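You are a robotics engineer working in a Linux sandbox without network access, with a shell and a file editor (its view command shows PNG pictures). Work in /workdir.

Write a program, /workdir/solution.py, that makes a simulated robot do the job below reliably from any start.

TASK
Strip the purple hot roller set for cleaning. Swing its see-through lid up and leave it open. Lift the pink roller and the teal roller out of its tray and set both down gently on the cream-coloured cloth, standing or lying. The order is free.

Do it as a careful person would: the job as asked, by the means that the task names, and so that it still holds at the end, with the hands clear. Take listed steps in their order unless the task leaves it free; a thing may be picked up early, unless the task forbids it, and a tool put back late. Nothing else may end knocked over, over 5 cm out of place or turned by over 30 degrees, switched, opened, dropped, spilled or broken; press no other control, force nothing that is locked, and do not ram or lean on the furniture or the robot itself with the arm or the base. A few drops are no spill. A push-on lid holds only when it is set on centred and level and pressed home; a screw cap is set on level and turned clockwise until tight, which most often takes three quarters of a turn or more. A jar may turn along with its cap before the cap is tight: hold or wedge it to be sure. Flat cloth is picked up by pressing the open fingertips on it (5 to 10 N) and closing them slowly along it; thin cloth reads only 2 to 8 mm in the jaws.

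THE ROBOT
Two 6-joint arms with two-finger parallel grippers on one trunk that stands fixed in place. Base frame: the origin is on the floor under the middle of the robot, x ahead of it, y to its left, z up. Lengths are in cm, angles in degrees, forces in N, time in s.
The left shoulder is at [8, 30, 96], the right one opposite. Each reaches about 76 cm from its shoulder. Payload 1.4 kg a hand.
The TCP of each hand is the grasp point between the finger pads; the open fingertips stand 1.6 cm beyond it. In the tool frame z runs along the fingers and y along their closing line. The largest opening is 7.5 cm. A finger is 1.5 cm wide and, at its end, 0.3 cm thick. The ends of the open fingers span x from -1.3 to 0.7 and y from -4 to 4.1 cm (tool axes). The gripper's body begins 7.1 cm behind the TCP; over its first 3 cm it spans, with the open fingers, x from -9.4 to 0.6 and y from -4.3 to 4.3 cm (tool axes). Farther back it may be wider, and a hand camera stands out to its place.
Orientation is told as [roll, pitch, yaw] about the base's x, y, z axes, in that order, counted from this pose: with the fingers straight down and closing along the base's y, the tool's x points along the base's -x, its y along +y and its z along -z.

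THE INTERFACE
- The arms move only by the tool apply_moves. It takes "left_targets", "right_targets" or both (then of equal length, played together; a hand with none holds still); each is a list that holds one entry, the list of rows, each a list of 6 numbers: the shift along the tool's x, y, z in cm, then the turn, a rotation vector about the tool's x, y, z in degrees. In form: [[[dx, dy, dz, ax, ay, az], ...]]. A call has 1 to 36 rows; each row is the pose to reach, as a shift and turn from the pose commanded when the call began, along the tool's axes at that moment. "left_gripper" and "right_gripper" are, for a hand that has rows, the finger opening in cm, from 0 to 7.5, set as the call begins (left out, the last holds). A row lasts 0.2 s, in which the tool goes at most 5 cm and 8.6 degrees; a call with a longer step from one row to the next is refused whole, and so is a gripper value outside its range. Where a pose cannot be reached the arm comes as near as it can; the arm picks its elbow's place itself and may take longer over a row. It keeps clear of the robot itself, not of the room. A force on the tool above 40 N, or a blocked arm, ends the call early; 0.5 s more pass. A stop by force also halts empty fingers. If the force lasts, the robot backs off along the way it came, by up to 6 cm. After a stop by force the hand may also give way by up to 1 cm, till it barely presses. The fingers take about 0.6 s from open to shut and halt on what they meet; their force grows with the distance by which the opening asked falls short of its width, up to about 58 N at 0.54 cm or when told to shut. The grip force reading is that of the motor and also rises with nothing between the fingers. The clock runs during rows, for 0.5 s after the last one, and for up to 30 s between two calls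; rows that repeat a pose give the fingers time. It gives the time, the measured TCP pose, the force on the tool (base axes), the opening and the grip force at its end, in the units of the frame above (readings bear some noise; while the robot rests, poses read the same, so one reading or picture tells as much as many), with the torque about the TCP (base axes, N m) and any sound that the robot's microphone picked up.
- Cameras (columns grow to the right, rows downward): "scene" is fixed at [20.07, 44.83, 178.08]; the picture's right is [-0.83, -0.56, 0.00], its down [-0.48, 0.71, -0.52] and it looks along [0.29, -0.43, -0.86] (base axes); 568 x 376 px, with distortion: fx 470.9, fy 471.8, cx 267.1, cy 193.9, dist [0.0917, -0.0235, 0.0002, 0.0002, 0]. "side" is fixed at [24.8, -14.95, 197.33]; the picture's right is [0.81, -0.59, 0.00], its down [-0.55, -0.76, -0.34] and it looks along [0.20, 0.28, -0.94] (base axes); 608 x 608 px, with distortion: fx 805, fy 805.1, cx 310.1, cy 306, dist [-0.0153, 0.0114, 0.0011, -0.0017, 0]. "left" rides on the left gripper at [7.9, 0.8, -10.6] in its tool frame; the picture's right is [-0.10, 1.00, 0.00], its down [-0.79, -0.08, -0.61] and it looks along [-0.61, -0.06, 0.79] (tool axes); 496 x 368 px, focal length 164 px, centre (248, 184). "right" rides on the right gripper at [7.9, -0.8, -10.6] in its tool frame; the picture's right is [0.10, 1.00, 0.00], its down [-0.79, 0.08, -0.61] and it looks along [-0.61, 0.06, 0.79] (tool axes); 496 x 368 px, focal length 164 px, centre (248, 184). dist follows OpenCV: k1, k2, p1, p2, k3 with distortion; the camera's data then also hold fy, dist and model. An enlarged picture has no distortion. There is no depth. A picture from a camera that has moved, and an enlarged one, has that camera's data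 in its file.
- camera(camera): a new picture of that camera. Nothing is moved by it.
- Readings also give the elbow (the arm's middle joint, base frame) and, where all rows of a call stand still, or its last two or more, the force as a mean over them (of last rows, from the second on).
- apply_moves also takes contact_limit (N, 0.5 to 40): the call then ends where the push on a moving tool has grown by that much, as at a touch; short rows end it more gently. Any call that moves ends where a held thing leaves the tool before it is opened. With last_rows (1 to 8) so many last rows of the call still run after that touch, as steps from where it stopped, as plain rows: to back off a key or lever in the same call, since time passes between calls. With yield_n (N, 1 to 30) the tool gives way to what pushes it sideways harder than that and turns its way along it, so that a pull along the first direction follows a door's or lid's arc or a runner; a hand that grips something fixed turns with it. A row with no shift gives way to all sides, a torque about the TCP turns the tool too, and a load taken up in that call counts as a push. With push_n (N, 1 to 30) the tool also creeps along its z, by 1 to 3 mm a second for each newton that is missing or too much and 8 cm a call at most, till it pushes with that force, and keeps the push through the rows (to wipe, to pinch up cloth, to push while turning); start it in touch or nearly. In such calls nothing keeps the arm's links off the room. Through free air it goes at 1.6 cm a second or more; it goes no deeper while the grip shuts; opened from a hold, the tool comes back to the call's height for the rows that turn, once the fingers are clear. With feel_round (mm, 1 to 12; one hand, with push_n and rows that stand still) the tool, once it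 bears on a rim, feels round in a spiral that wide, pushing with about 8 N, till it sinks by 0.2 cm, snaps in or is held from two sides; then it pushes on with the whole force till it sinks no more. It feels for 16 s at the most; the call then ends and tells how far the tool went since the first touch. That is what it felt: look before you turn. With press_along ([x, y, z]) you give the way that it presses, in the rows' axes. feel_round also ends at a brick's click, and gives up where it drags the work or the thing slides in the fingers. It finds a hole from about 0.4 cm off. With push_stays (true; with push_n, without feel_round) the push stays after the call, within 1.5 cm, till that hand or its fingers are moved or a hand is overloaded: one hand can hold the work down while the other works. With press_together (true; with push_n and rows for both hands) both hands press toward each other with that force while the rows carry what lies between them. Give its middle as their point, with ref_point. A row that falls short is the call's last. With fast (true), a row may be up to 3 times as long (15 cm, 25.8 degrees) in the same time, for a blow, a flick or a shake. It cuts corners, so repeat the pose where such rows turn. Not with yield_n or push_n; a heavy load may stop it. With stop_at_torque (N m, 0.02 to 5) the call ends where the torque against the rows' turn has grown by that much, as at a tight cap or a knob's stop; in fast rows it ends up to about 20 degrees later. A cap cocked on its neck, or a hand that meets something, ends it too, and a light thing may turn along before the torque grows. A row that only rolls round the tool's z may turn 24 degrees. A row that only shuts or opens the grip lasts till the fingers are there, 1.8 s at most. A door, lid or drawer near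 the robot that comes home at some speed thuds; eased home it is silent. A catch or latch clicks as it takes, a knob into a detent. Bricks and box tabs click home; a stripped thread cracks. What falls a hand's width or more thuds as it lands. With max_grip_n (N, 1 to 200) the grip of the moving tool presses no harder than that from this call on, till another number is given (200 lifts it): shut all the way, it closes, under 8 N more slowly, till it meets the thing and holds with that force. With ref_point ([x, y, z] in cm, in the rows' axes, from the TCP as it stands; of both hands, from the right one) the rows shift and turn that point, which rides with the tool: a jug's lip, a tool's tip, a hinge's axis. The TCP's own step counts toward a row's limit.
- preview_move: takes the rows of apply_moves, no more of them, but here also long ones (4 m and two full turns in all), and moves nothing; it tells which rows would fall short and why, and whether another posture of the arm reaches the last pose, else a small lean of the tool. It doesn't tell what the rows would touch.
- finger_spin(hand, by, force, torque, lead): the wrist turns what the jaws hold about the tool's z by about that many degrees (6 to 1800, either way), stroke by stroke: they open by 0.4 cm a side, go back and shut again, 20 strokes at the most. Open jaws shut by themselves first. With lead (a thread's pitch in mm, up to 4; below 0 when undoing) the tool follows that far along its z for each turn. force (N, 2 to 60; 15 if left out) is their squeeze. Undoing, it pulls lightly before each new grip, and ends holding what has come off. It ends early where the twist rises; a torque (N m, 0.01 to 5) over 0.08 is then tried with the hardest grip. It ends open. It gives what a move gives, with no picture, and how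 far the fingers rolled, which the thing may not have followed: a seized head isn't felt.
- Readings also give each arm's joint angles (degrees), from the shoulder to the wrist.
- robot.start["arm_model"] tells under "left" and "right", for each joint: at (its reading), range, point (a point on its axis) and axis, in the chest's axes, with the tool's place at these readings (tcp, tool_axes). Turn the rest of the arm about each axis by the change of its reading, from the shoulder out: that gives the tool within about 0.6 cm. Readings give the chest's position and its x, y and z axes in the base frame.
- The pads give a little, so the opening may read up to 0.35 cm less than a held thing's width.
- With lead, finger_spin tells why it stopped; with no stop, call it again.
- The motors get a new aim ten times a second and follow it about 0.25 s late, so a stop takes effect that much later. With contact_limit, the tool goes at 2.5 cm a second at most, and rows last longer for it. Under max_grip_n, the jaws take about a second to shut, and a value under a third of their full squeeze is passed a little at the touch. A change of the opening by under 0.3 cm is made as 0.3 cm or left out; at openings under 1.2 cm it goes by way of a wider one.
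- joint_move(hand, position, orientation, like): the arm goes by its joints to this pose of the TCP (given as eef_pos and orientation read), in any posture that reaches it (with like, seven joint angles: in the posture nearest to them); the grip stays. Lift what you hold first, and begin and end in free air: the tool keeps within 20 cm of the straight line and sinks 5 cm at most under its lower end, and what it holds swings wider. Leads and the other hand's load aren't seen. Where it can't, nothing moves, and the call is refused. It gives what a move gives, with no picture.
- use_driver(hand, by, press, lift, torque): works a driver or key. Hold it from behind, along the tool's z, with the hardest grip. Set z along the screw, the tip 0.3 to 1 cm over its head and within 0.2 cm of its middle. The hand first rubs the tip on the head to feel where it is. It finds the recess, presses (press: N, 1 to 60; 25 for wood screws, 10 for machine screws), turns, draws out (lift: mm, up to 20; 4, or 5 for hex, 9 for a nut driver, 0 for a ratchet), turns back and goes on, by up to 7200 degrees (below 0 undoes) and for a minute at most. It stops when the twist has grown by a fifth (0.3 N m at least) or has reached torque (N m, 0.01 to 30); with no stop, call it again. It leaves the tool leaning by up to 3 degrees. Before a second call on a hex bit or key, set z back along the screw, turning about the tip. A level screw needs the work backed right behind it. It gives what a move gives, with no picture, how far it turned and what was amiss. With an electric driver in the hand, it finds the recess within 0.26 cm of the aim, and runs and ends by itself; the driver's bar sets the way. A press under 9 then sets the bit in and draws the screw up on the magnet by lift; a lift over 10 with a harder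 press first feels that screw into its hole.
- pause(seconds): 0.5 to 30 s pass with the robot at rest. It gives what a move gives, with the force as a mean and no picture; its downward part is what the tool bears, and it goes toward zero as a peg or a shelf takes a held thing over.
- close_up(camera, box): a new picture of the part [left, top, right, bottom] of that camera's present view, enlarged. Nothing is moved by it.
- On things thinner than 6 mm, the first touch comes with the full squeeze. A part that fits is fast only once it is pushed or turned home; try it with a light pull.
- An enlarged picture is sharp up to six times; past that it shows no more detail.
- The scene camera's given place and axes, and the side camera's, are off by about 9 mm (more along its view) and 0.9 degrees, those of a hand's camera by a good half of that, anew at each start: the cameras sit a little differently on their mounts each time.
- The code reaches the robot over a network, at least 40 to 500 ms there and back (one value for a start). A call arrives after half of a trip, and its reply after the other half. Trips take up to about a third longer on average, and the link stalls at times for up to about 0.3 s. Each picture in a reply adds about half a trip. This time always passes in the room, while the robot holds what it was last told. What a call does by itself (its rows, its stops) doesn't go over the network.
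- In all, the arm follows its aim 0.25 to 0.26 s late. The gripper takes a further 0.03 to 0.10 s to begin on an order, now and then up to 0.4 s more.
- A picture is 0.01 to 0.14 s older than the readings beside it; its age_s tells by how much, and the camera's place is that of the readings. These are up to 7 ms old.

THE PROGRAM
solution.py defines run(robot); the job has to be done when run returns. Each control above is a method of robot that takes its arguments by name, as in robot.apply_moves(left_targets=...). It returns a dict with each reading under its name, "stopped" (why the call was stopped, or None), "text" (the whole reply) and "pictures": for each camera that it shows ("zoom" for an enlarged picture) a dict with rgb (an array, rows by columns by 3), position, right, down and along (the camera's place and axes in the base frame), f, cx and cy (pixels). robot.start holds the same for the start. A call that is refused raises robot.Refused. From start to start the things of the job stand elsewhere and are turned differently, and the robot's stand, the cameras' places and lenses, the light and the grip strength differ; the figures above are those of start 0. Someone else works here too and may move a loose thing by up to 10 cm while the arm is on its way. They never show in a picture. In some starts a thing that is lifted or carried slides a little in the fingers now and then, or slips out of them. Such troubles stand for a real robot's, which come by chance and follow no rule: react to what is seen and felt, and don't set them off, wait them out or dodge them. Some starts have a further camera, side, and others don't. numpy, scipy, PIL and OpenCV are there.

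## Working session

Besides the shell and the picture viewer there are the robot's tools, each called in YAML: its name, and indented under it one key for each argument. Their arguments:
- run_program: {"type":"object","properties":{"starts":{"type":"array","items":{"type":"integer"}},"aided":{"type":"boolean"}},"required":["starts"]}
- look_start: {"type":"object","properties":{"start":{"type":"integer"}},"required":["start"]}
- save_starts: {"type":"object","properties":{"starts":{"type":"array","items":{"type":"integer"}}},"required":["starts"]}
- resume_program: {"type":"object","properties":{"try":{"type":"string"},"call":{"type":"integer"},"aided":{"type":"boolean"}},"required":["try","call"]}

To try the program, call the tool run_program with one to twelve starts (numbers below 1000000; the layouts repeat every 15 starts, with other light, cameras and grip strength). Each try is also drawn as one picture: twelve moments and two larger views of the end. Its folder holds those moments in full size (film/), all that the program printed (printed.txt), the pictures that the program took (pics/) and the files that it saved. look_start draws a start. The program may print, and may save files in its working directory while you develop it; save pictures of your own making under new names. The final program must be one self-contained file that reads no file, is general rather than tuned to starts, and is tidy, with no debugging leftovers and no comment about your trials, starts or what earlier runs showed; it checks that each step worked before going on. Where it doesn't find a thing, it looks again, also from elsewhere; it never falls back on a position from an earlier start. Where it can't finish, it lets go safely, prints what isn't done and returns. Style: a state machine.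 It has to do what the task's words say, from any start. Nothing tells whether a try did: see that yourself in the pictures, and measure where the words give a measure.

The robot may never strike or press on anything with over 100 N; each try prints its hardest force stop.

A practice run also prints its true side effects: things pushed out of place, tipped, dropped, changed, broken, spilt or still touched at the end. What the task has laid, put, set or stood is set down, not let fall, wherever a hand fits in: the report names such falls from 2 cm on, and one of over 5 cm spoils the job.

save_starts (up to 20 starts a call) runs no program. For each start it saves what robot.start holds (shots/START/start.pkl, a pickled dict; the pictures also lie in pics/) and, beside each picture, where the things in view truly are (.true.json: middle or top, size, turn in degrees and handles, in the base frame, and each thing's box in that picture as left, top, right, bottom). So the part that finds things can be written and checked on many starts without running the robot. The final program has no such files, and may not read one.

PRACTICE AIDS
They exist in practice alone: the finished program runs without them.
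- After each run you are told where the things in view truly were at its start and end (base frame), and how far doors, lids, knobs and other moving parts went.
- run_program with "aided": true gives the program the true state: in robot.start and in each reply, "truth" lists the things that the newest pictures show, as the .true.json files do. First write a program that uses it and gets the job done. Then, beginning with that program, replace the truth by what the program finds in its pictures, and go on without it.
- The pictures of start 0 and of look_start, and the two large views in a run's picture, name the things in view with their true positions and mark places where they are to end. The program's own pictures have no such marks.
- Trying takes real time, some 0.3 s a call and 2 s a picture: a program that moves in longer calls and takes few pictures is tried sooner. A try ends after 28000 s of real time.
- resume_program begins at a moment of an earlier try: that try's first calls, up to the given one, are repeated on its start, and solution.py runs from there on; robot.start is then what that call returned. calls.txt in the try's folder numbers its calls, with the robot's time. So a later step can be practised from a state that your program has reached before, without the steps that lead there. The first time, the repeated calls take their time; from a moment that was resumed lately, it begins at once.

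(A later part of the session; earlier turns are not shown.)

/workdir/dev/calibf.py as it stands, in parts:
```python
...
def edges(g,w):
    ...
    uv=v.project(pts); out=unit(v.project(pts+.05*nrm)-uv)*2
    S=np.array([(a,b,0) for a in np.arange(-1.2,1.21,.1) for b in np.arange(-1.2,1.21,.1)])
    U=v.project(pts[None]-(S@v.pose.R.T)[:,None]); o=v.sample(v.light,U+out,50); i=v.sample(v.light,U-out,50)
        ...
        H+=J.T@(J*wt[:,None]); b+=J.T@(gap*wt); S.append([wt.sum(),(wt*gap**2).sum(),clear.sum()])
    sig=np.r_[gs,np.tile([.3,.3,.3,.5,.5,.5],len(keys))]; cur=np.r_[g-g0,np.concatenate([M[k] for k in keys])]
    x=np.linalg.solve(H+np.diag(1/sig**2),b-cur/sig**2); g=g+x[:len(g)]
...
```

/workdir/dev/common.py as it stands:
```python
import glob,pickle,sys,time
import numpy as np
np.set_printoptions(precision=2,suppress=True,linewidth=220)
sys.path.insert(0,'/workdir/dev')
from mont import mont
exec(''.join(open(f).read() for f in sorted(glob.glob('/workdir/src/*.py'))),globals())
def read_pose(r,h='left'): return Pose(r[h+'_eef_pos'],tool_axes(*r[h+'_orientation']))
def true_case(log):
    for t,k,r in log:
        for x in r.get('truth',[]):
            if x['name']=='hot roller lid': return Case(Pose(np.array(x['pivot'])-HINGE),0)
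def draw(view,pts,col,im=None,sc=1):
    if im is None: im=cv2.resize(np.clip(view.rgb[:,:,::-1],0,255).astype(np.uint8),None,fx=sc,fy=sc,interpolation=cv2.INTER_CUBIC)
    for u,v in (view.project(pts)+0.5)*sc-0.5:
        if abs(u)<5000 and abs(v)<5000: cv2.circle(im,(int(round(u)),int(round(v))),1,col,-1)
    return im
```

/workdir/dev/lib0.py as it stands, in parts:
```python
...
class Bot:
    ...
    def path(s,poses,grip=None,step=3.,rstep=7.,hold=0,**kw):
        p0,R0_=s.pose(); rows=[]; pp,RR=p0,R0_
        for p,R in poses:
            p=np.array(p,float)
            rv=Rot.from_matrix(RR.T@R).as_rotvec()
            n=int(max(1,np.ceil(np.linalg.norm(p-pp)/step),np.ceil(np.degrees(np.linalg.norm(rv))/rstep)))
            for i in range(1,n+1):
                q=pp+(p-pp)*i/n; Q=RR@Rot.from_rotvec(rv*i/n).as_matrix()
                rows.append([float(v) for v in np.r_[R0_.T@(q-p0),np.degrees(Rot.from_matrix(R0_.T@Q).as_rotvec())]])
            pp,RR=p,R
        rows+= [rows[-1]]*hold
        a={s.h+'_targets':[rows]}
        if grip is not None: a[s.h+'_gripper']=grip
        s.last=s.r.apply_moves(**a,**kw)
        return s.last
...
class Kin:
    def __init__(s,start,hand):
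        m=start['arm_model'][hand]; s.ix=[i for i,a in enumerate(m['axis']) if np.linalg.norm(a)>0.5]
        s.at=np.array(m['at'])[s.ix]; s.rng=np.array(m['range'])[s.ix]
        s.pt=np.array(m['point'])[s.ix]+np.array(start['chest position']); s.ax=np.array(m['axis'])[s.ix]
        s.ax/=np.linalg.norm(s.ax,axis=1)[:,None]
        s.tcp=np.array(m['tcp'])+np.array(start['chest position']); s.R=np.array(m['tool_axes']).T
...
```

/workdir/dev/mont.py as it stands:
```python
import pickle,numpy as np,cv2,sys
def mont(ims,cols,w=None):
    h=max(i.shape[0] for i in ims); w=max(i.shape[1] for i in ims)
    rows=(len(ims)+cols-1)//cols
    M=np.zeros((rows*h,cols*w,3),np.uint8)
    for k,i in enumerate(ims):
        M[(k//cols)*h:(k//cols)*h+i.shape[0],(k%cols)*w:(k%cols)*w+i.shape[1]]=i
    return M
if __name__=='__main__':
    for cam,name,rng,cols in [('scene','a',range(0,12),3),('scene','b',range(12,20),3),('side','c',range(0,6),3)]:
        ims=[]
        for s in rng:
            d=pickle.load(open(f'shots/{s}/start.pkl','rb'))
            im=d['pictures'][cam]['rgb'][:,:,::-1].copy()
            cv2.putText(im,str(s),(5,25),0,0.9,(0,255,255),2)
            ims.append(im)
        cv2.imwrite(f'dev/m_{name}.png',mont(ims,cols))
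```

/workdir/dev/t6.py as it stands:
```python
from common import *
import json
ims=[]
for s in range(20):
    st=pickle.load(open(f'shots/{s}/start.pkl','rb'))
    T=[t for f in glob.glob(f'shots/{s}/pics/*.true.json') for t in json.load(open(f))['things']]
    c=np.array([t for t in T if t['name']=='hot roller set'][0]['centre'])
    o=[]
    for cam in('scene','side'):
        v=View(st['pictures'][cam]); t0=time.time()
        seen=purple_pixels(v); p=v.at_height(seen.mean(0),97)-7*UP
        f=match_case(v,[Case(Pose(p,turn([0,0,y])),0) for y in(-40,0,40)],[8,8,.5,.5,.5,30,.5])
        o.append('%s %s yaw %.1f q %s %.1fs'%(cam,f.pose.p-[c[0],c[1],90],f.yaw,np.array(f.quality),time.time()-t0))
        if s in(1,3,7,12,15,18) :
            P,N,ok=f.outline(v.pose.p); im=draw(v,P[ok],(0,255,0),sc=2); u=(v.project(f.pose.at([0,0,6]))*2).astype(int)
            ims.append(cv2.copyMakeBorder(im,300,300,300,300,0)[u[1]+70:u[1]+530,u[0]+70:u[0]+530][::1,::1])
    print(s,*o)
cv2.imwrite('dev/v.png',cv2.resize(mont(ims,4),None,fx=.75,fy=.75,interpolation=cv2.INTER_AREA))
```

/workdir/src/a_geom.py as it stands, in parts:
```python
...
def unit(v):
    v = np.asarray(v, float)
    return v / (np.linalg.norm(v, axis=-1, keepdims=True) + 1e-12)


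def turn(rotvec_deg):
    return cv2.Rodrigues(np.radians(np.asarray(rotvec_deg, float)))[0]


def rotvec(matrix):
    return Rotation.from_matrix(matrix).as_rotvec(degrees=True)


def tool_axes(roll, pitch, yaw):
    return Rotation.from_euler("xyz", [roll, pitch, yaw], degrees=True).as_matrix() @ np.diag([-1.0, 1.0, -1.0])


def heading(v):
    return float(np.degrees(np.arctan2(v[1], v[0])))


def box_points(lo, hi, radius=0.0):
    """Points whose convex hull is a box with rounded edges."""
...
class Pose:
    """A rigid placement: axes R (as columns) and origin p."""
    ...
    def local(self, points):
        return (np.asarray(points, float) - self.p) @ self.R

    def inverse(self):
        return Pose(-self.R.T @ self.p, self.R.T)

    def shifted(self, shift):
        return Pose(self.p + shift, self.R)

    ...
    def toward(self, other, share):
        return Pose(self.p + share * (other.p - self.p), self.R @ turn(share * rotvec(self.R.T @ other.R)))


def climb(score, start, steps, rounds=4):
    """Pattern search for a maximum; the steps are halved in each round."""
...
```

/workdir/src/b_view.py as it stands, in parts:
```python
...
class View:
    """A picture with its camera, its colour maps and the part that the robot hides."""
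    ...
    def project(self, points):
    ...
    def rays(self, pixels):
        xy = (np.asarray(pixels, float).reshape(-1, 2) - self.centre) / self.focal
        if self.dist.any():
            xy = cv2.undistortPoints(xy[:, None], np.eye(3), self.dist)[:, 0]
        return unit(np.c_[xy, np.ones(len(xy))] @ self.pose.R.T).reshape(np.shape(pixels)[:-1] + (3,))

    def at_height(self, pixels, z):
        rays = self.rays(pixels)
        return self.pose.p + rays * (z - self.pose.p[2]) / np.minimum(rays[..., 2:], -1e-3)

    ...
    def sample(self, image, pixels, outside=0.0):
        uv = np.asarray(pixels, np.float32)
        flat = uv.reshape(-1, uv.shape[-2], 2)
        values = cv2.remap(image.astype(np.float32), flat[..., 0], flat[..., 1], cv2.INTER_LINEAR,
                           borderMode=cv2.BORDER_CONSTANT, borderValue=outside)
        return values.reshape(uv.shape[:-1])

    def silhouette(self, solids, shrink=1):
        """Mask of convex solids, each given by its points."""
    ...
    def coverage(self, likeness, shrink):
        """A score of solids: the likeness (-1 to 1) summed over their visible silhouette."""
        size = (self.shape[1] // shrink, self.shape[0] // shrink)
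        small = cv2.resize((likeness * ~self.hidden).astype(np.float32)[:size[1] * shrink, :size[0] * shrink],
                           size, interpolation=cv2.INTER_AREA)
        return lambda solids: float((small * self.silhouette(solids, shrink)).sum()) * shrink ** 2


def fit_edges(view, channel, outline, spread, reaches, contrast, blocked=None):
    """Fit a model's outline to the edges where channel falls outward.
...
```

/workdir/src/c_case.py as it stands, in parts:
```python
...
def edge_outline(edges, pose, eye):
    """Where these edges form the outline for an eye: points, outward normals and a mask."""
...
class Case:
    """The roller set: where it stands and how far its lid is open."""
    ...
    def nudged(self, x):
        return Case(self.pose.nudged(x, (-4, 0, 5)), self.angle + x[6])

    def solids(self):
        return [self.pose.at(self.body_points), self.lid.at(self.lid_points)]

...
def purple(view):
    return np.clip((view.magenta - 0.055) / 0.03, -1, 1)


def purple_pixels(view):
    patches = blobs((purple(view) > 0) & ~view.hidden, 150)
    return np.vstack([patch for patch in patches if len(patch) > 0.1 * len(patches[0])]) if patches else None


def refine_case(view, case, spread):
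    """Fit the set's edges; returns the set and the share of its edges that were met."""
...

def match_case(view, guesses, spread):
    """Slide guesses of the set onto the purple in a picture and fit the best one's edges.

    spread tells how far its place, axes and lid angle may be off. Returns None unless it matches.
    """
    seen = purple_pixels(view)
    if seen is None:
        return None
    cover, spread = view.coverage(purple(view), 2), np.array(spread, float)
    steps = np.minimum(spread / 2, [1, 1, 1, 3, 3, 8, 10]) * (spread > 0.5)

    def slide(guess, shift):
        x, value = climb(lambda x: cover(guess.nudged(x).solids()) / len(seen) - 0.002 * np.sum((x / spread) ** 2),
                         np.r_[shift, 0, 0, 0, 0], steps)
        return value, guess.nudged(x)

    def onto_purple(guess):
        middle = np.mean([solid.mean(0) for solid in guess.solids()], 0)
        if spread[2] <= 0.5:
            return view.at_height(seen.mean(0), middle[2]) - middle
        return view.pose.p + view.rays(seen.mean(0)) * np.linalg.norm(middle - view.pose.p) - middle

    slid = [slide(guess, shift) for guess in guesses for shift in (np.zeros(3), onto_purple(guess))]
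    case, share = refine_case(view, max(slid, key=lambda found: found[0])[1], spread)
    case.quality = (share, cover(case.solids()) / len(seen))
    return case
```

View /workdir/dev/v.png

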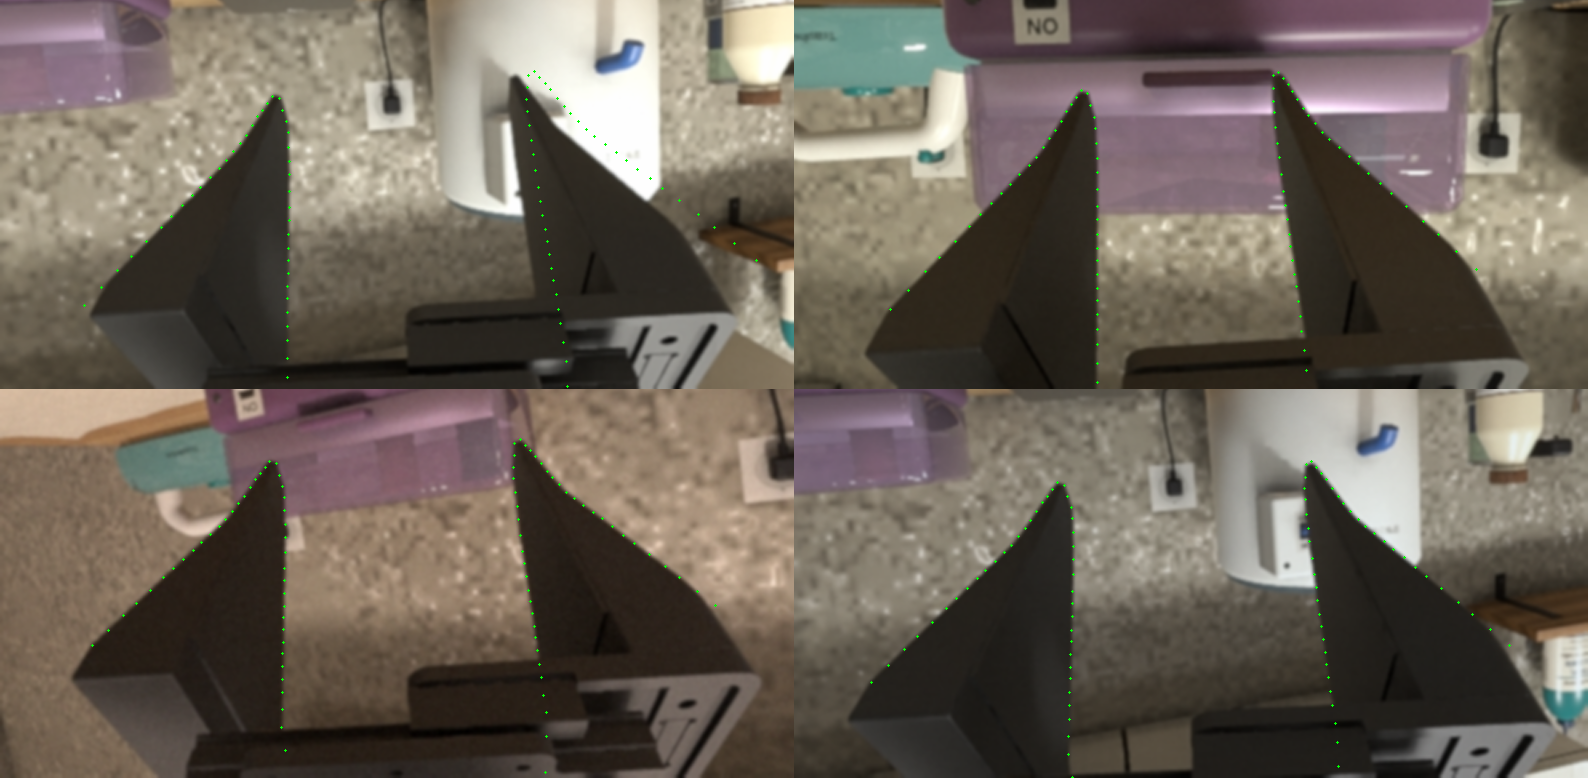

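```bash
cd /workdir; cat > dev/t7.py <<'EOF'
from common import *
for s in (1,3,5,9):
    log=pickle.load(open(f'runs/006_start{s}/log.pkl','rb'))
    st=log[0][2]; print(s,{k:v for k,v in st['pictures']['left'].items() if k in('f','cx','cy','age_s')},st['left_eef_pos'])
    last=st
    o=[(read_pose(st).inverse()@View(st['pictures']['left']).pose).p]
    for t,k,r in log:
        if 'left_width' in r: last=r
        if t.endswith('close_up') and k['camera']=='left':
            o.append((read_pose(last).inverse()@View(r['pictures']['zoom']).pose).p)
    print(np.array(o).T, r['pictures']['zoom']['f'])
EOF
python3 dev/t7.py
sed -i "s/c=np.array(\[t for t in T if t\['name'\]=='hot roller set'\]\[0\]\['centre'\])/c=np.array([t for t in T if t['name']=='hot roller lid'][0]['pivot'])-HINGE/" dev/t6.py; python3 dev/t6.py | tail -n 13
```

```text
1 {'f': 164.0, 'cx': 248.0, 'cy': 184.0, 'age_s': 0.117} [30.64, 29.93, 103.31]
[[  7.64   7.76   7.73   7.76   7.73   7.73   7.74]
 [  0.75   0.73   0.82   0.75   0.72   0.76   0.75]
 [-10.21 -10.21 -10.23 -10.22 -10.19 -10.21 -10.21]] 294.4
3 {'f': 164.0, 'cx': 248.0, 'cy': 184.0, 'age_s': 0.125} [30.22, 29.77, 88.83]
[[  8.     8.06   8.03   8.03   8.04   8.07   8.05]
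 [  0.74   0.75   0.74   0.74   0.75   0.73   0.78]
 [-10.52 -10.65 -10.61 -10.63 -10.64 -10.64 -10.61]] 294.4
5 {'f': 164.0, 'cx': 248.0, 'cy': 184.0, 'age_s': 0.103} [30.83, 29.99, 103.35]
[[  8.01   8.04   8.04   8.05   8.03   8.04   8.04]
 [  0.81   0.8    0.81   0.8    0.81   0.82   0.81]
 [-10.53 -10.61 -10.65 -10.63 -10.62 -10.62 -10.62]] 294.4
9 {'f': 164.0, 'cx': 248.0, 'cy': 184.0, 'age_s': 0.129} [30.58, 29.96, 103.29]
[[  7.85   7.98   8.02   8.02   7.98   8.02   8.01]
 [  0.82   0.77   0.81   0.8    0.77   0.8    0.81]
 [-10.5  -10.43 -10.48 -10.48 -10.5  -10.47 -10.48]] 294.4
7 scene [0.35 1.21 0.19] yaw 0.6 q [0.94 0.92] 0.2s side [ 0.15 -0.41  0.14] yaw 0.2 q [0.58 0.45] 0.2s
8 scene [-1.34 -0.09  0.66] yaw -0.1 q [0.9 0.9] 0.3s side [-0.13 -0.16  0.96] yaw 0.5 q [0.75 0.88] 0.3s
9 scene [ 2.44  0.9  -1.14] yaw 0.4 q [0.91 0.91] 0.4s side [ 1.26 -0.93  0.71] yaw 0.1 q [0.79 0.89] 0.3s
10 scene [-2.65  1.43 -0.31] yaw -0.1 q [0.91 0.9 ] 0.4s side [-0.58 -0.69  0.55] yaw -0.1 q [0.79 0.91] 0.3s
11 scene [1.37 0.94 0.81] yaw 0.6 q [0.96 0.87] 0.3s side [0.66 0.19 0.06] yaw 0.5 q [0.84 0.94] 0.4s
12 scene [-0.7  -0.23  0.67] yaw 0.4 q [0.98 0.88] 0.3s side [-0.88  0.56  0.46] yaw -0.2 q [0.96 0.89] 0.4s
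13 scene [ 0.62 -0.38  0.27] yaw -0.0 q [0.79 0.85] 0.3s side [-0.98  1.89  0.87] yaw 0.1 q [0.61 0.9 ] 0.4s
14 scene [ 3.45 -6.93 -0.02] yaw 51.1 q [0.16 0.52] 0.2s side [ 0.46 -1.61 -0.53] yaw 0.2 q [0.89 0.87] 0.3s
15 scene [ 0.89 -1.46  0.58] yaw 0.2 q [0.89 0.86] 0.2s side [-0.02  0.03  0.29] yaw 0.2 q [0.75 0.9 ] 0.2s
16 scene [-0.81 -0.84  0.57] yaw 0.8 q [0.98 0.85] 0.3s side [-0.74 -0.34  0.48] yaw 0.1 q [0.95 0.9 ] 0.4s
17 scene [ 0.94 -0.36  0.92] yaw 0.2 q [0.94 0.88] 0.3s side [-1.66  0.94  0.34] yaw -0.4 q [0.93 0.77] 0.4s
18 scene [-1.06 -1.38  0.53] yaw -0.5 q [0.99 0.87] 0.3s side [-1.44 -1.24  0.65] yaw 0.4 q [0.88 0.9 ] 0.4s
19 scene [-0.01  0.26  0.64] yaw 0.2 q [0.96 0.86] 0.3s side [ 0.06  0.87 -0.19] yaw -0.9 q [0.89 0.92] 0.4s
```

View /workdir/dev/v.png

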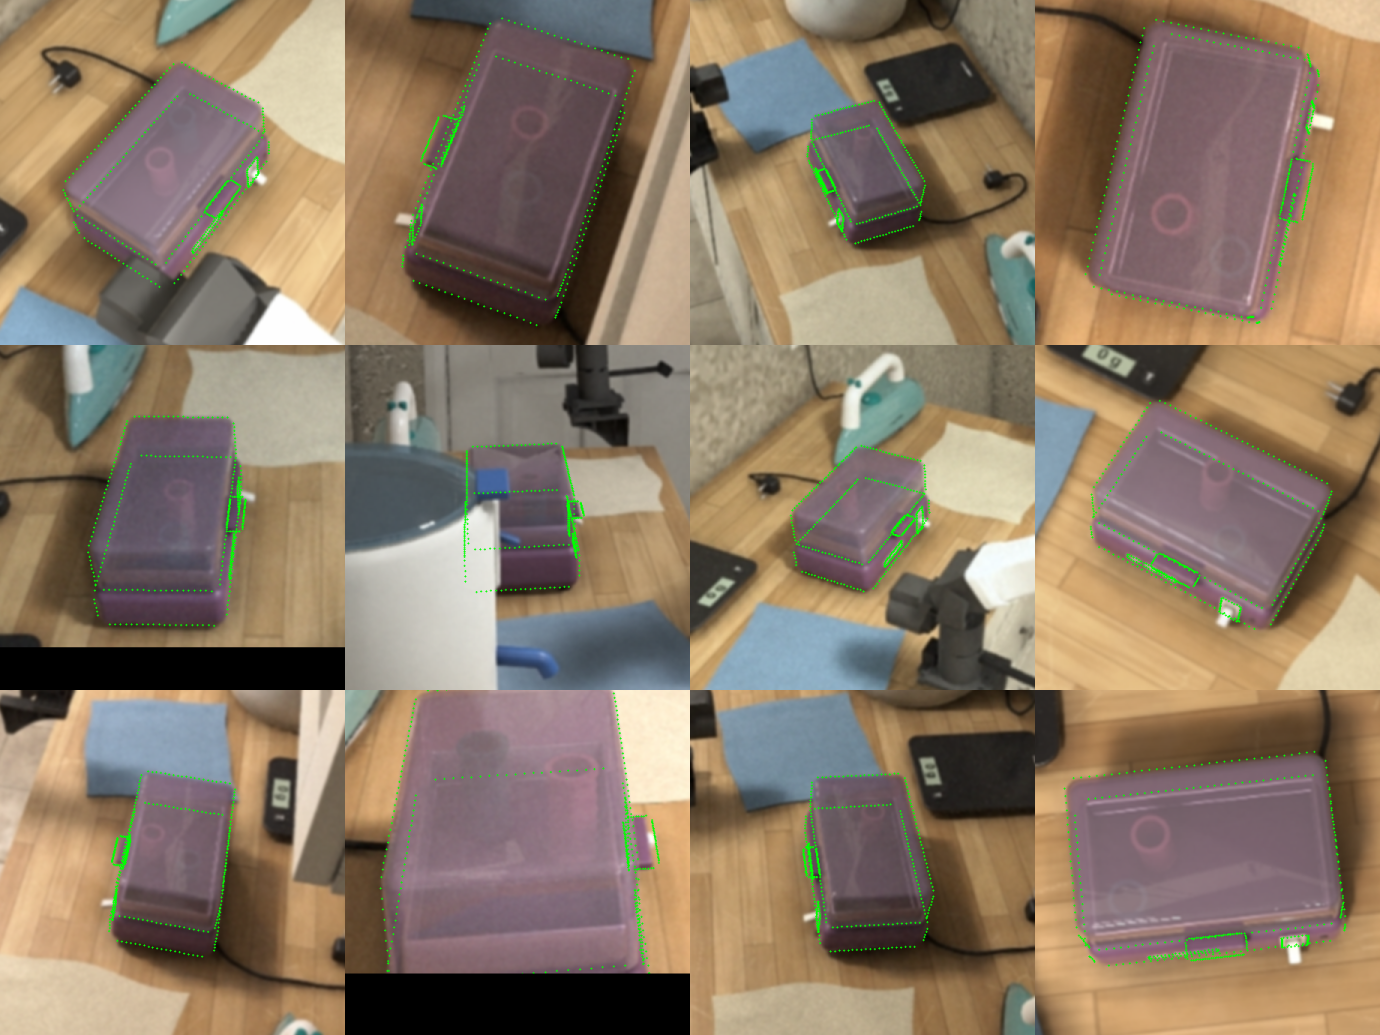

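```bash
cd /workdir; python3 - <<'EOF'
s=open('dev/calibf.py').read()
s=s.replace("S=np.array([(a,b,0) for a in np.arange(-1.2,1.21,.1) for b in np.arange(-1.2,1.21,.1)])","S=np.array([(a,b,c) for a in np.arange(-1.2,1.21,.1) for b in np.arange(-1.2,1.21,.1) for c in np.arange(-2.1,2.2,.3)])")
s=s.replace("np.tile([.3,.3,.3,.5,.5,.5]","np.tile([.5,.5,.5,.5,.5,.5]")
s+="\nB=np.array([[p for p in pics if p[0]==k][0][2].R.T@M[k][:3] for k in keys]); print('camera axes: mean',B.mean(0),'sd',B.std(0),'max',abs(B).max(0), 'median tool',np.median(A[:,:3],0))"
open('dev/calibf.py','w').write(s)
EOF
python3 dev/calibf.py | tail -n 6
```

```text
5 0.27498396767022465 0.775614897559691
[-0.6  -1.5  -2.37 -3.01 -3.6  -4.19 -4.97 -8.88] [0.07 0.3  0.49 0.73 1.13 1.5  1.97 2.4 ] [0.7  0.07]
[ 0.1   0.07 -0.31 -0.    0.18  0.22] [ 0.23 -0.09 -0.39 -0.01 -0.    0.03] [0.44 0.31 0.51 0.23 0.2  0.21] [1.3  0.82 2.07 0.51 0.59 0.84]
given [  7.92   0.79 -10.51] [0.08 0.06 0.07] fitted [  8.02   0.85 -10.82] [0.32 0.26 0.36] [  8.18  -0.89 -10.92] [0.48 0.3  0.6 ]
rot [0.05 0.07 0.05] [0.21 0.23 0.23]
camera axes: mean [-0.01  0.08 -0.38] sd [0.3  0.26 0.62] max [0.74 0.6  2.18] median tool [ 0.07 -0.07 -0.38]
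```

```bash
cd /workdir; cat > src/d_arm.py <<'EOF'
# ---------------------------------------------------------------- the arms

# Sections of a finger in tool axes: z, x of its slanted edge, thickness. Its other edge is straight.
FINGER = np.array([(1.8, -0.7, 0.08), (0.8, -1.6, 0.3), (-0.4, -2.47, 0.5), (-1.4, -3.1, 0.73),
                   (-2.3, -3.7, 1.13), (-3.2, -4.3, 1.5), (-4.3, -6.0, 1.97), (-5.4, -9.4, 2.4)])
FINGER_EDGE = 0.6
PALM = ((-9.6, -6.6, -9.5), (0.9, 6.6, -5.6))
WIDE_OPEN = 7.5
SAG = np.array([0.0, 0.0, 0.5])


def finger_sections(opening, side, play=0.0):
    """Corners of each section of one finger: inner and outer at the straight edge, then at the slanted one."""
    z, slant, thickness = FINGER.T
    inner, outer = side * (opening / 2 + 0.07 - play), side * (opening / 2 + 0.07 + play + thickness)
    corners = [(FINGER_EDGE + play, inner), (FINGER_EDGE + play, outer), (slant - play, inner), (slant - play, outer)]
    return np.stack([np.column_stack(np.broadcast_arrays(x, y, z + play)) for x, y in corners], 1)


def finger_edges(opening):
    """Samples along the fingers' outline as their own camera sees it."""
    rows = []
    for side in (-1, 1):
        corners = finger_sections(opening, side)[:-1]
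        for line, outward in ((np.vstack([corners[0, 0], corners[:, 2]]), -side), (corners[:, 1], side)):
            rows += [np.r_[a + t * (b - a), unit(b - a), 0, outward, 0, 0, outward, 0, 0]
                     for a, b in zip(line, line[1:]) for t in (0.15, 0.5, 0.85)]
    return np.array(rows)


def hand_solids(opening):
    pieces = [box_points(*PALM)]
    for side in (-1, 1):
        corners = finger_sections(opening, side, 0.15)
        pieces += [corners[i:i + 2].reshape(-1, 3) for i in range(len(corners) - 1)]
    return pieces


def hand_spheres(opening):
    """Centres and radii of spheres that cover the outside of fingers, palm, wrist and camera."""
    fingers = np.vstack([finger_sections(opening, side) for side in (-1, 1)])
    fingers = np.concatenate([fingers, (fingers[:, :2] + fingers[:, 2:]) / 2], 1).reshape(-1, 3)
    palm = np.array(list(itertools.product((-9.0, -4.0, 0.2), np.linspace(-5.5, 5.5, 7), (-6.4, -9.0))))
    wrist = [(-4.4, 0, z) for z in (-11, -14, -17, -20)]
    stalk = [(x, 0, -12.4) for x in (1, 3.5, 6)]
    camera = [(8.9, y, -12.2) for y in (-0.8, 0.8)]
    parts = ((fingers, 0.1), (palm, 0.6), (wrist, 3.0), (stalk, 1.0), (camera, 1.9))
    return np.vstack([p for p, _ in parts]), np.concatenate([[r] * len(p) for p, r in parts])


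def fit_mount(view, mount, opening):
    """Where the hand camera truly sits on the tool, from the fingers in its picture; None if unclear."""
    view.pose, edges = mount, finger_edges(opening)
    points, normals, _ = edge_outline(edges, Pose(), mount.p)
    out = 2 * unit(view.project(points + 0.05 * normals) - view.project(points))
    across = np.arange(-1.2, 1.21, 0.1)
    shifts = np.array(list(itertools.product(across, across, np.arange(-2.4, 2.41, 0.3)))) @ mount.R.T
    uv = view.project(points - shifts[:, None])
    outside, inside = view.sample(view.light, uv + out, 50), view.sample(view.light, uv - out, 50)
    shift = shifts[np.argmax(np.clip((outside - inside) / (outside + inside + 10), -0.2, 0.25).sum(1))]

    def tool(x):
        return Pose(-shift).nudged(x, mount.p + shift)

    x, met, _ = fit_edges(view, -np.sqrt(view.light), lambda x: edge_outline(edges, tool(x), mount.p),
                          [0.5, 0.5, 0.5, 0.3, 0.3, 0.3], (4, 3, 3), 1.0)
    return tool(x).inverse() @ mount if met.mean() > 0.6 else None


class Chain:
    """An arm's joints, to tell which poses it reaches."""

    def __init__(self, start, side):
        model = start["arm_model"][side]
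        chest = Pose(start["chest position"], np.array(start["chest axes"]).T)
        real = np.linalg.norm(model["axis"], axis=1) > 0.5
        self.home, self.limits = np.array(model["at"])[real], np.array(model["range"])[real]
        self.points, self.axes = chest.at(model["point"])[real], unit(model["axis"])[real] @ chest.R.T
        self.tool = chest @ Pose(model["tcp"], np.array(model["tool_axes"]).T)
        self.shoulder, self.solved = self.points[0], self.home

    def forward(self, angles):
        link, points, axes = Pose(), [], []
        for point, axis, angle in zip(self.points, self.axes, angles - self.home):
            points.append(link.at(point))
            axes.append(link.R @ axis)
            swing = turn(axis * angle)
            link = link @ Pose(point - swing @ point, swing)
        return link @ self.tool, np.array(points), np.array(axes)

    def reaches(self, goal):
        for angles in (self.solved, self.home):
            before = np.inf
            for _ in range(30):
                tool, points, axes = self.forward(angles)
                error = np.r_[goal.p - tool.p, 20 * cv2.Rodrigues(goal.R @ tool.R.T)[0].ravel()]
                size = np.linalg.norm(error)
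                if size < 0.1:
                    self.solved = angles
                    return True
                if abs(size - before) < 0.01:
                    break
                slope, before = np.vstack([np.cross(axes, tool.p - points).T, 20 * axes.T]), size
                step = np.degrees(np.linalg.solve(slope.T @ slope + 3 * np.eye(len(angles)), slope.T @ error))
                step *= min(1.0, 25 / np.abs(step).max())
                angles = np.clip(angles + step, self.limits[:, 0] + 2, self.limits[:, 1] - 2)
        return False


class Setback(Exception):
    """A step did not work."""


class Arm:
    """One arm, moved in the frame of the scene.

    drift and bend turn its readings into the true tool pose, as last seen through its camera;
    trim is how far its command has to lie from the pose that it is to rest at.
    """

    def __init__(self, robot, side):
        self.robot, self.side, self.reading = robot, side, robot.start
        self.sign = 1 if side == "left" else -1
        self.chain = Chain(robot.start, side)
        self.drift, self.bend, self.trim, self.aim = np.zeros(3), np.eye(3), np.r_[SAG, 0, 0, 0], self.read
        self.whole = View(robot.start["pictures"][side])
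        self.given_mount, self.mounts = self.read.inverse() @ self.whole.pose, []
        self.registered = False

    @property
    def read(self):
        return Pose(self.reading[self.side + "_eef_pos"], tool_axes(*self.reading[self.side + "_orientation"]))

    @property
    def pose(self):
        return Pose(self.read.p + self.drift, self.read.R @ self.bend)

    @property
    def opening(self):
        return self.reading[self.side + "_width"]

    @property
    def mount(self):
        if not self.mounts:
            return self.given_mount
        places = np.array([mount.p for mount in self.mounts])
        return self.mounts[np.argmin(np.linalg.norm(places - places[:, None], axis=2).sum(1))]

    def as_read(self, pose):
        return Pose(pose.p - self.drift, pose.R @ self.bend.T)

    def correct(self, true_pose):
        self.drift, self.bend, self.registered = true_pose.p - self.read.p, self.read.R.T @ true_pose.R, True

    def bearing(self, point):
        return heading(point - self.chain.shoulder)

    def reaches(self, pose, spare=1.0):
        goal = self.as_read(pose)
        return self.chain.reaches(goal.shifted(SAG + spare * unit(goal.p - self.chain.shoulder + 20 * UP)))

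    def leaning(self, point, lean, yaw, tool_point=(0, 0, 0), spare=1.0):
        """The pose with tool_point at point and the fingers leaning forward by lean, or by more for reach."""
        for angle in np.arange(lean, 89, 2.0):
            axes = tool_axes(0, -angle, yaw)
            pose = Pose(point - axes @ np.asarray(tool_point, float), axes)
            if self.reaches(pose, spare):
                return pose
        return None

    def send(self, aims, **options):
        for first in range(0, len(aims), 36):
            part = aims[first:first + 36]
            rows = [np.r_[self.aim.local(aim.p), rotvec(self.aim.R.T @ aim.R)].tolist() for aim in part]
            self.reading = self.robot.apply_moves(**{self.side + "_targets": [rows]}, **options)
            self.aim = part[-1]
            if self.reading["stopped"] or "out of reach" in self.reading["text"]:
                self.trim = np.r_[SAG, 0, 0, 0]
                self.aim = self.read.nudged(self.trim)
                raise Setback(f"the {self.side} arm stopped: {self.reading['stopped'] or 'out of reach'}")

    def move(self, goals, step=3.0, rest=1, opening=None):
        """Go through poses in straight lines, at step cm a row."""
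        aims = [self.aim]
        for goal in goals:
            last, aim = aims[-1], self.as_read(goal).nudged(self.trim)
            count = max(np.linalg.norm(aim.p - last.p) / step,
                        np.linalg.norm(rotvec(last.R.T @ aim.R)) / min(7.0, 3 * step), 1)
            aims += [last.toward(aim, share) for share in np.linspace(0, 1, int(np.ceil(count)) + 1)[1:]]
        self.send(aims[1:] + aims[-1:] * rest, **({} if opening is None else {self.side + "_gripper": opening}))

    def travel(self, goals, step=3.0, opening=None):
        self.trim = np.r_[SAG, 0, 0, 0]
        self.move(goals, step, opening=opening)

    def error(self, goal):
        return np.r_[goal.p - self.pose.p, rotvec(goal.R @ self.pose.R.T)]

    def settle(self, goal, tolerance=0.25, tries=4):
        """Trim the command until the soft arm rests at the goal."""
        for _ in range(tries):
            error = self.error(goal)
            if np.abs(error[:3]).max() < tolerance and np.abs(error[3:]).max() < 2.0:
                break
            self.trim = np.clip(self.trim + 0.9 * error, -np.repeat([2.5, 5], 3), np.repeat([2.5, 5], 3))
            self.move([goal], 1.0)
        return np.linalg.norm(self.error(goal)[:3])

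    def grip(self, force):
        self.send([self.aim] * 10, **{self.side + "_gripper": 0.0}, max_grip_n=force)

    def release(self, opening):
        self.send([self.aim] * 4, **{self.side + "_gripper": opening})

    def frame(self, points):
        """The box of the hand camera's picture that shows these points and the fingers."""
        self.whole.pose = self.pose @ self.mount
        fingers = [self.pose.at(finger_sections(self.opening, side)[:5].reshape(-1, 3)) for side in (-1, 1)]
        uv, size = self.whole.project(np.vstack([points] + fingers)), np.array(self.whole.shape[::-1])
        lo, hi = np.maximum(uv.min(0) - 20, 0), np.minimum(uv.max(0) + 20, size)
        extent = size * np.clip(((hi - lo) / size).max(), 0.5, 1.0)
        corner = np.clip((lo + hi - extent) / 2, 0, size - extent)
        return [int(v) for v in np.r_[corner, corner + extent]]

    def look(self, points=None):
        """A picture from the hand, enlarged to the given points."""
        if points is None:
            view = View(self.robot.camera(camera=self.side)["pictures"][self.side])
        else:
            view = View(self.robot.close_up(camera=self.side, box=self.frame(points))["pictures"]["zoom"])
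        if len(self.mounts) < 3 and self.opening > 5.5:
            self.mounts += filter(None, [fit_mount(view, self.given_mount, self.opening)])
        view.pose = self.pose @ self.mount
        view.hidden = view.silhouette([self.pose.at(solid) for solid in hand_solids(self.opening)]) > 0
        return view


EOF
cat > dev/t8.py <<'EOF'
from common import *
for s in (1,3,5,6,7,8,9,10,12,14):
    log=pickle.load(open(f'runs/006_start{s}/log.pkl','rb'))
    st=log[0][2]; mount=read_pose(st).inverse()@View(st['pictures']['left']).pose; o=[]
    for t,k,r in log:
        if 'left_width' in r: w=r['left_width']
        if t.endswith('close_up') and k['camera']=='left':
            t0=time.time(); m=fit_mount(View(r['pictures']['zoom']),mount,w)
            o.append(np.full(3,np.nan) if m is None else (m.local([0,0,1.])-mount.local([0,0,1.])))
    o=np.array(o); print(s,np.nanmean(o,0),np.nanstd(o,0),np.isnan(o[:,0]).sum(),'%.2f'%(time.time()-t0))
c=Chain(st,'left'); print(c.limits.T,c.shoulder,c.points)
t0=time.time(); print([c.reaches(Pose((71,6,110.6),tool_axes(0,-a,0))) for a in range(70,90,2)],time.time()-t0)
EOF
python3 dev/t8.py
```

```text
1 [-0.05  0.3   1.57] [0.   0.   0.02] 0 0.14
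3 [-0.31  0.18 -0.53] [0.01 0.01 0.03] 0 0.11
5 [ 0.19 -0.07  0.03] [0.   0.   0.02] 0 0.12
6 [ 0.15 -0.45 -0.16] [0.   0.01 0.02] 0 0.14
7 [ 0.02 -0.41  0.63] [0.   0.   0.01] 0 0.15
8 [-0.16  0.12 -0.39] [0.   0.   0.01] 0 0.11
9 [-0.14  0.18  0.71] [0.   0.   0.02] 0 0.11
10 [-0.21  0.31  0.4 ] [0.   0.   0.04] 0 0.12
12 [-0.27 -0.21 -0.02] [0. 0. 0.] 0 0.11
14 [ 0.74 -0.17  0.07] [0.   0.   0.01] 0 0.11
[[-148.  -88.    2.  -88.    2. -118.]
 [ 173.  118.  175.   88.  178.  118.]] [ 6.01 30.02 91.92] [[  6.01  30.02  91.92]
 [  8.01  30.01  96.01]
 [ 10.24  30.   122.32]
 [ 34.98  29.89 127.23]
 [ 38.94  29.87 119.84]
 [ 35.    29.91 116.3 ]]
[False, False, False, False, False, True, True, True, True, True] 0.03397321701049805
```

```bash
cd /workdir; python3 - <<'EOF'
s=open('src/c_case.py').read()
i=s.index('def match_case')
s=s[:i]+'''def match_case(view, guesses, spread):
    """Slide guesses of the set onto the purple in a picture and fit the best one's edges.

    spread tells how far its place, axes and lid angle may be off. Returns None unless it matches.
    """
    seen = purple_pixels(view)
    if seen is None:
        return None
    cover, spread, ray = view.coverage(purple(view), 2), np.array(spread, float), view.rays(seen.mean(0))
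    steep = ray[2] < -0.5
    ways = np.eye(7)
    ways[:3, 2] = ray / ray[2] if steep else UP
    steps = np.minimum(spread / 2, [1, 1, 4 if steep else 1, 3, 3, 8, 10]) * (spread > 0.5)

    def slide(guess, onto_purple):
        middle = np.mean([solid.mean(0) for solid in guess.solids()], 0)
        on_ray = view.at_height(seen.mean(0), middle[2]) if steep else \\
            view.pose.p + ray * np.linalg.norm(middle - view.pose.p)
        start = np.r_[(on_ray - middle) * onto_purple, 0, 0, 0, 0]

        def score(x):
            x = start + ways @ x
            return cover(guess.nudged(x).solids()) / len(seen) - 0.002 * np.sum((x / spread) ** 2)

        best, value = climb(score, np.zeros(7), steps)
        return value, guess.nudged(start + ways @ best)

    slid = [slide(guess, onto_purple) for guess in guesses for onto_purple in (False, True)]
    case, share = refine_case(view, max(slid, key=lambda found: found[0])[1], spread)
    case.quality = (share, cover(case.solids()) / len(seen))
    return case


def first_guesses(view):
    """Shut sets that face the robot, as far from the camera as the size of the purple suggests."""
    seen = purple_pixels(view)
    if seen is None:
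        return []
    ray = view.rays(seen.mean(0))
    area = np.abs(ray) @ [22 * 12, 14 * 12, 22 * 14]
    middle = view.pose.p + ray * view.focal[0] * np.sqrt(0.9 * area / len(seen))
    return [Case(Pose(middle - 6.5 * UP, turn(yaw * UP)), 0) for yaw in (-40, 0, 40)]


'''
open('src/c_case.py','w').write(s)
s=open('dev/t6.py').read()
s=s.replace("f=match_case(v,[Case(Pose(p,turn([0,0,y])),0) for y in(-40,0,40)],[8,8,.5,.5,.5,30,.5])","f=match_case(v,first_guesses(v),[20,20,30,.5,.5,30,.5])")
open('dev/t6.py','w').write(s)
EOF
python3 dev/t6.py
```

```text
0 scene [0.08 0.54 0.04] yaw 1.1 q [0.78 0.78] 0.3s side [ 1.36 -0.62 -1.07] yaw -0.4 q [0.92 0.86] 0.3s
1 scene [0.91 0.19 1.81] yaw 0.9 q [0.9  0.86] 0.4s side [-0.4  -0.7   2.15] yaw 0.5 q [0.78 0.84] 0.5s
2 scene [-0.42 -1.82  1.17] yaw -0.9 q [0.77 0.77] 0.2s side [-1.76 -1.38  1.14] yaw 0.2 q [0.93 0.85] 0.3s
3 scene [ 1.5  -0.2   2.41] yaw -0.9 q [0.96 0.86] 0.2s side [0.06 0.22 0.24] yaw -0.1 q [0.75 0.91] 0.4s
4 scene [0.92 1.22 0.11] yaw -0.6 q [0.92 0.93] 0.4s side [ 0.97  1.05 -2.06] yaw 0.2 q [0.88 0.89] 0.4s
5 scene [-0.85 -0.12 -0.86] yaw -0.5 q [0.72 0.85] 0.4s side [ 0.25 -0.14  0.85] yaw -0.3 q [0.98 0.9 ] 0.4s
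6 scene [ 0.57  0.18 -0.7 ] yaw -0.9 q [0.76 0.84] 0.3s side [ 0.35 -0.2  -0.09] yaw -0.2 q [0.96 0.89] 0.2s
7 scene [0.34 1.28 0.28] yaw 0.6 q [0.94 0.92] 0.3s side [-0.66 -9.29 -3.91] yaw 0.0 q [0.54 0.55] 0.3s
8 scene [-1.42  0.48  1.31] yaw -0.1 q [0.94 0.89] 0.2s side [-0.14 -0.32  1.51] yaw 0.4 q [0.79 0.87] 0.2s
9 scene [ 2.86 -0.37 -2.24] yaw -0.2 q [0.89 0.92] 0.3s side [ 1.23 -0.95  1.33] yaw 0.1 q [0.8  0.88] 0.3s
10 scene [-2.35  0.56 -1.14] yaw -0.4 q [0.92 0.91] 0.2s side [-0.62 -0.68  0.75] yaw -0.1 q [0.79 0.9 ] 0.2s
11 scene [1.19 0.34 1.53] yaw 0.4 q [0.95 0.86] 0.2s side [0.67 0.23 0.09] yaw 0.5 q [0.85 0.94] 0.3s
12 scene [-1.05  0.28  1.16] yaw 0.6 q [0.97 0.87] 0.2s side [-0.98  0.53  0.68] yaw -0.1 q [0.96 0.88] 0.2s
13 scene [ 0.48 -0.31  0.48] yaw -0.0 q [0.79 0.84] 0.2s side [-0.   -1.96 -1.26] yaw -0.7 q [0.86 0.93] 0.3s
14 scene [ 21.15 -15.63 -19.84] yaw -13.5 q [0.44 0.72] 0.2s side [ 0.48 -1.76 -0.62] yaw 0.1 q [0.91 0.87] 0.3s
15 scene [ 0.88 -1.83  1.04] yaw 0.3 q [0.91 0.85] 0.2s side [-0.02  0.06  0.32] yaw 0.2 q [0.75 0.9 ] 0.3s
16 scene [-1.29 -1.54  1.58] yaw 0.4 q [0.97 0.84] 0.2s side [-0.89 -0.38  0.79] yaw 0.2 q [0.96 0.9 ] 0.3s
17 scene [ 0.79 -0.15  1.43] yaw 0.2 q [0.94 0.87] 0.2s side [-1.75  1.29  0.46] yaw -0.4 q [0.94 0.76] 0.3s
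18 scene [-1.12 -1.64  0.87] yaw -0.6 q [0.99 0.86] 0.2s side [-1.48 -1.23  0.85] yaw 0.4 q [0.87 0.89] 0.2s
19 scene [-0.11 -0.    1.07] yaw 0.1 q [0.96 0.85] 0.2s side [ 0.06  0.87 -0.24] yaw -0.9 q [0.9  0.92] 0.3s
```

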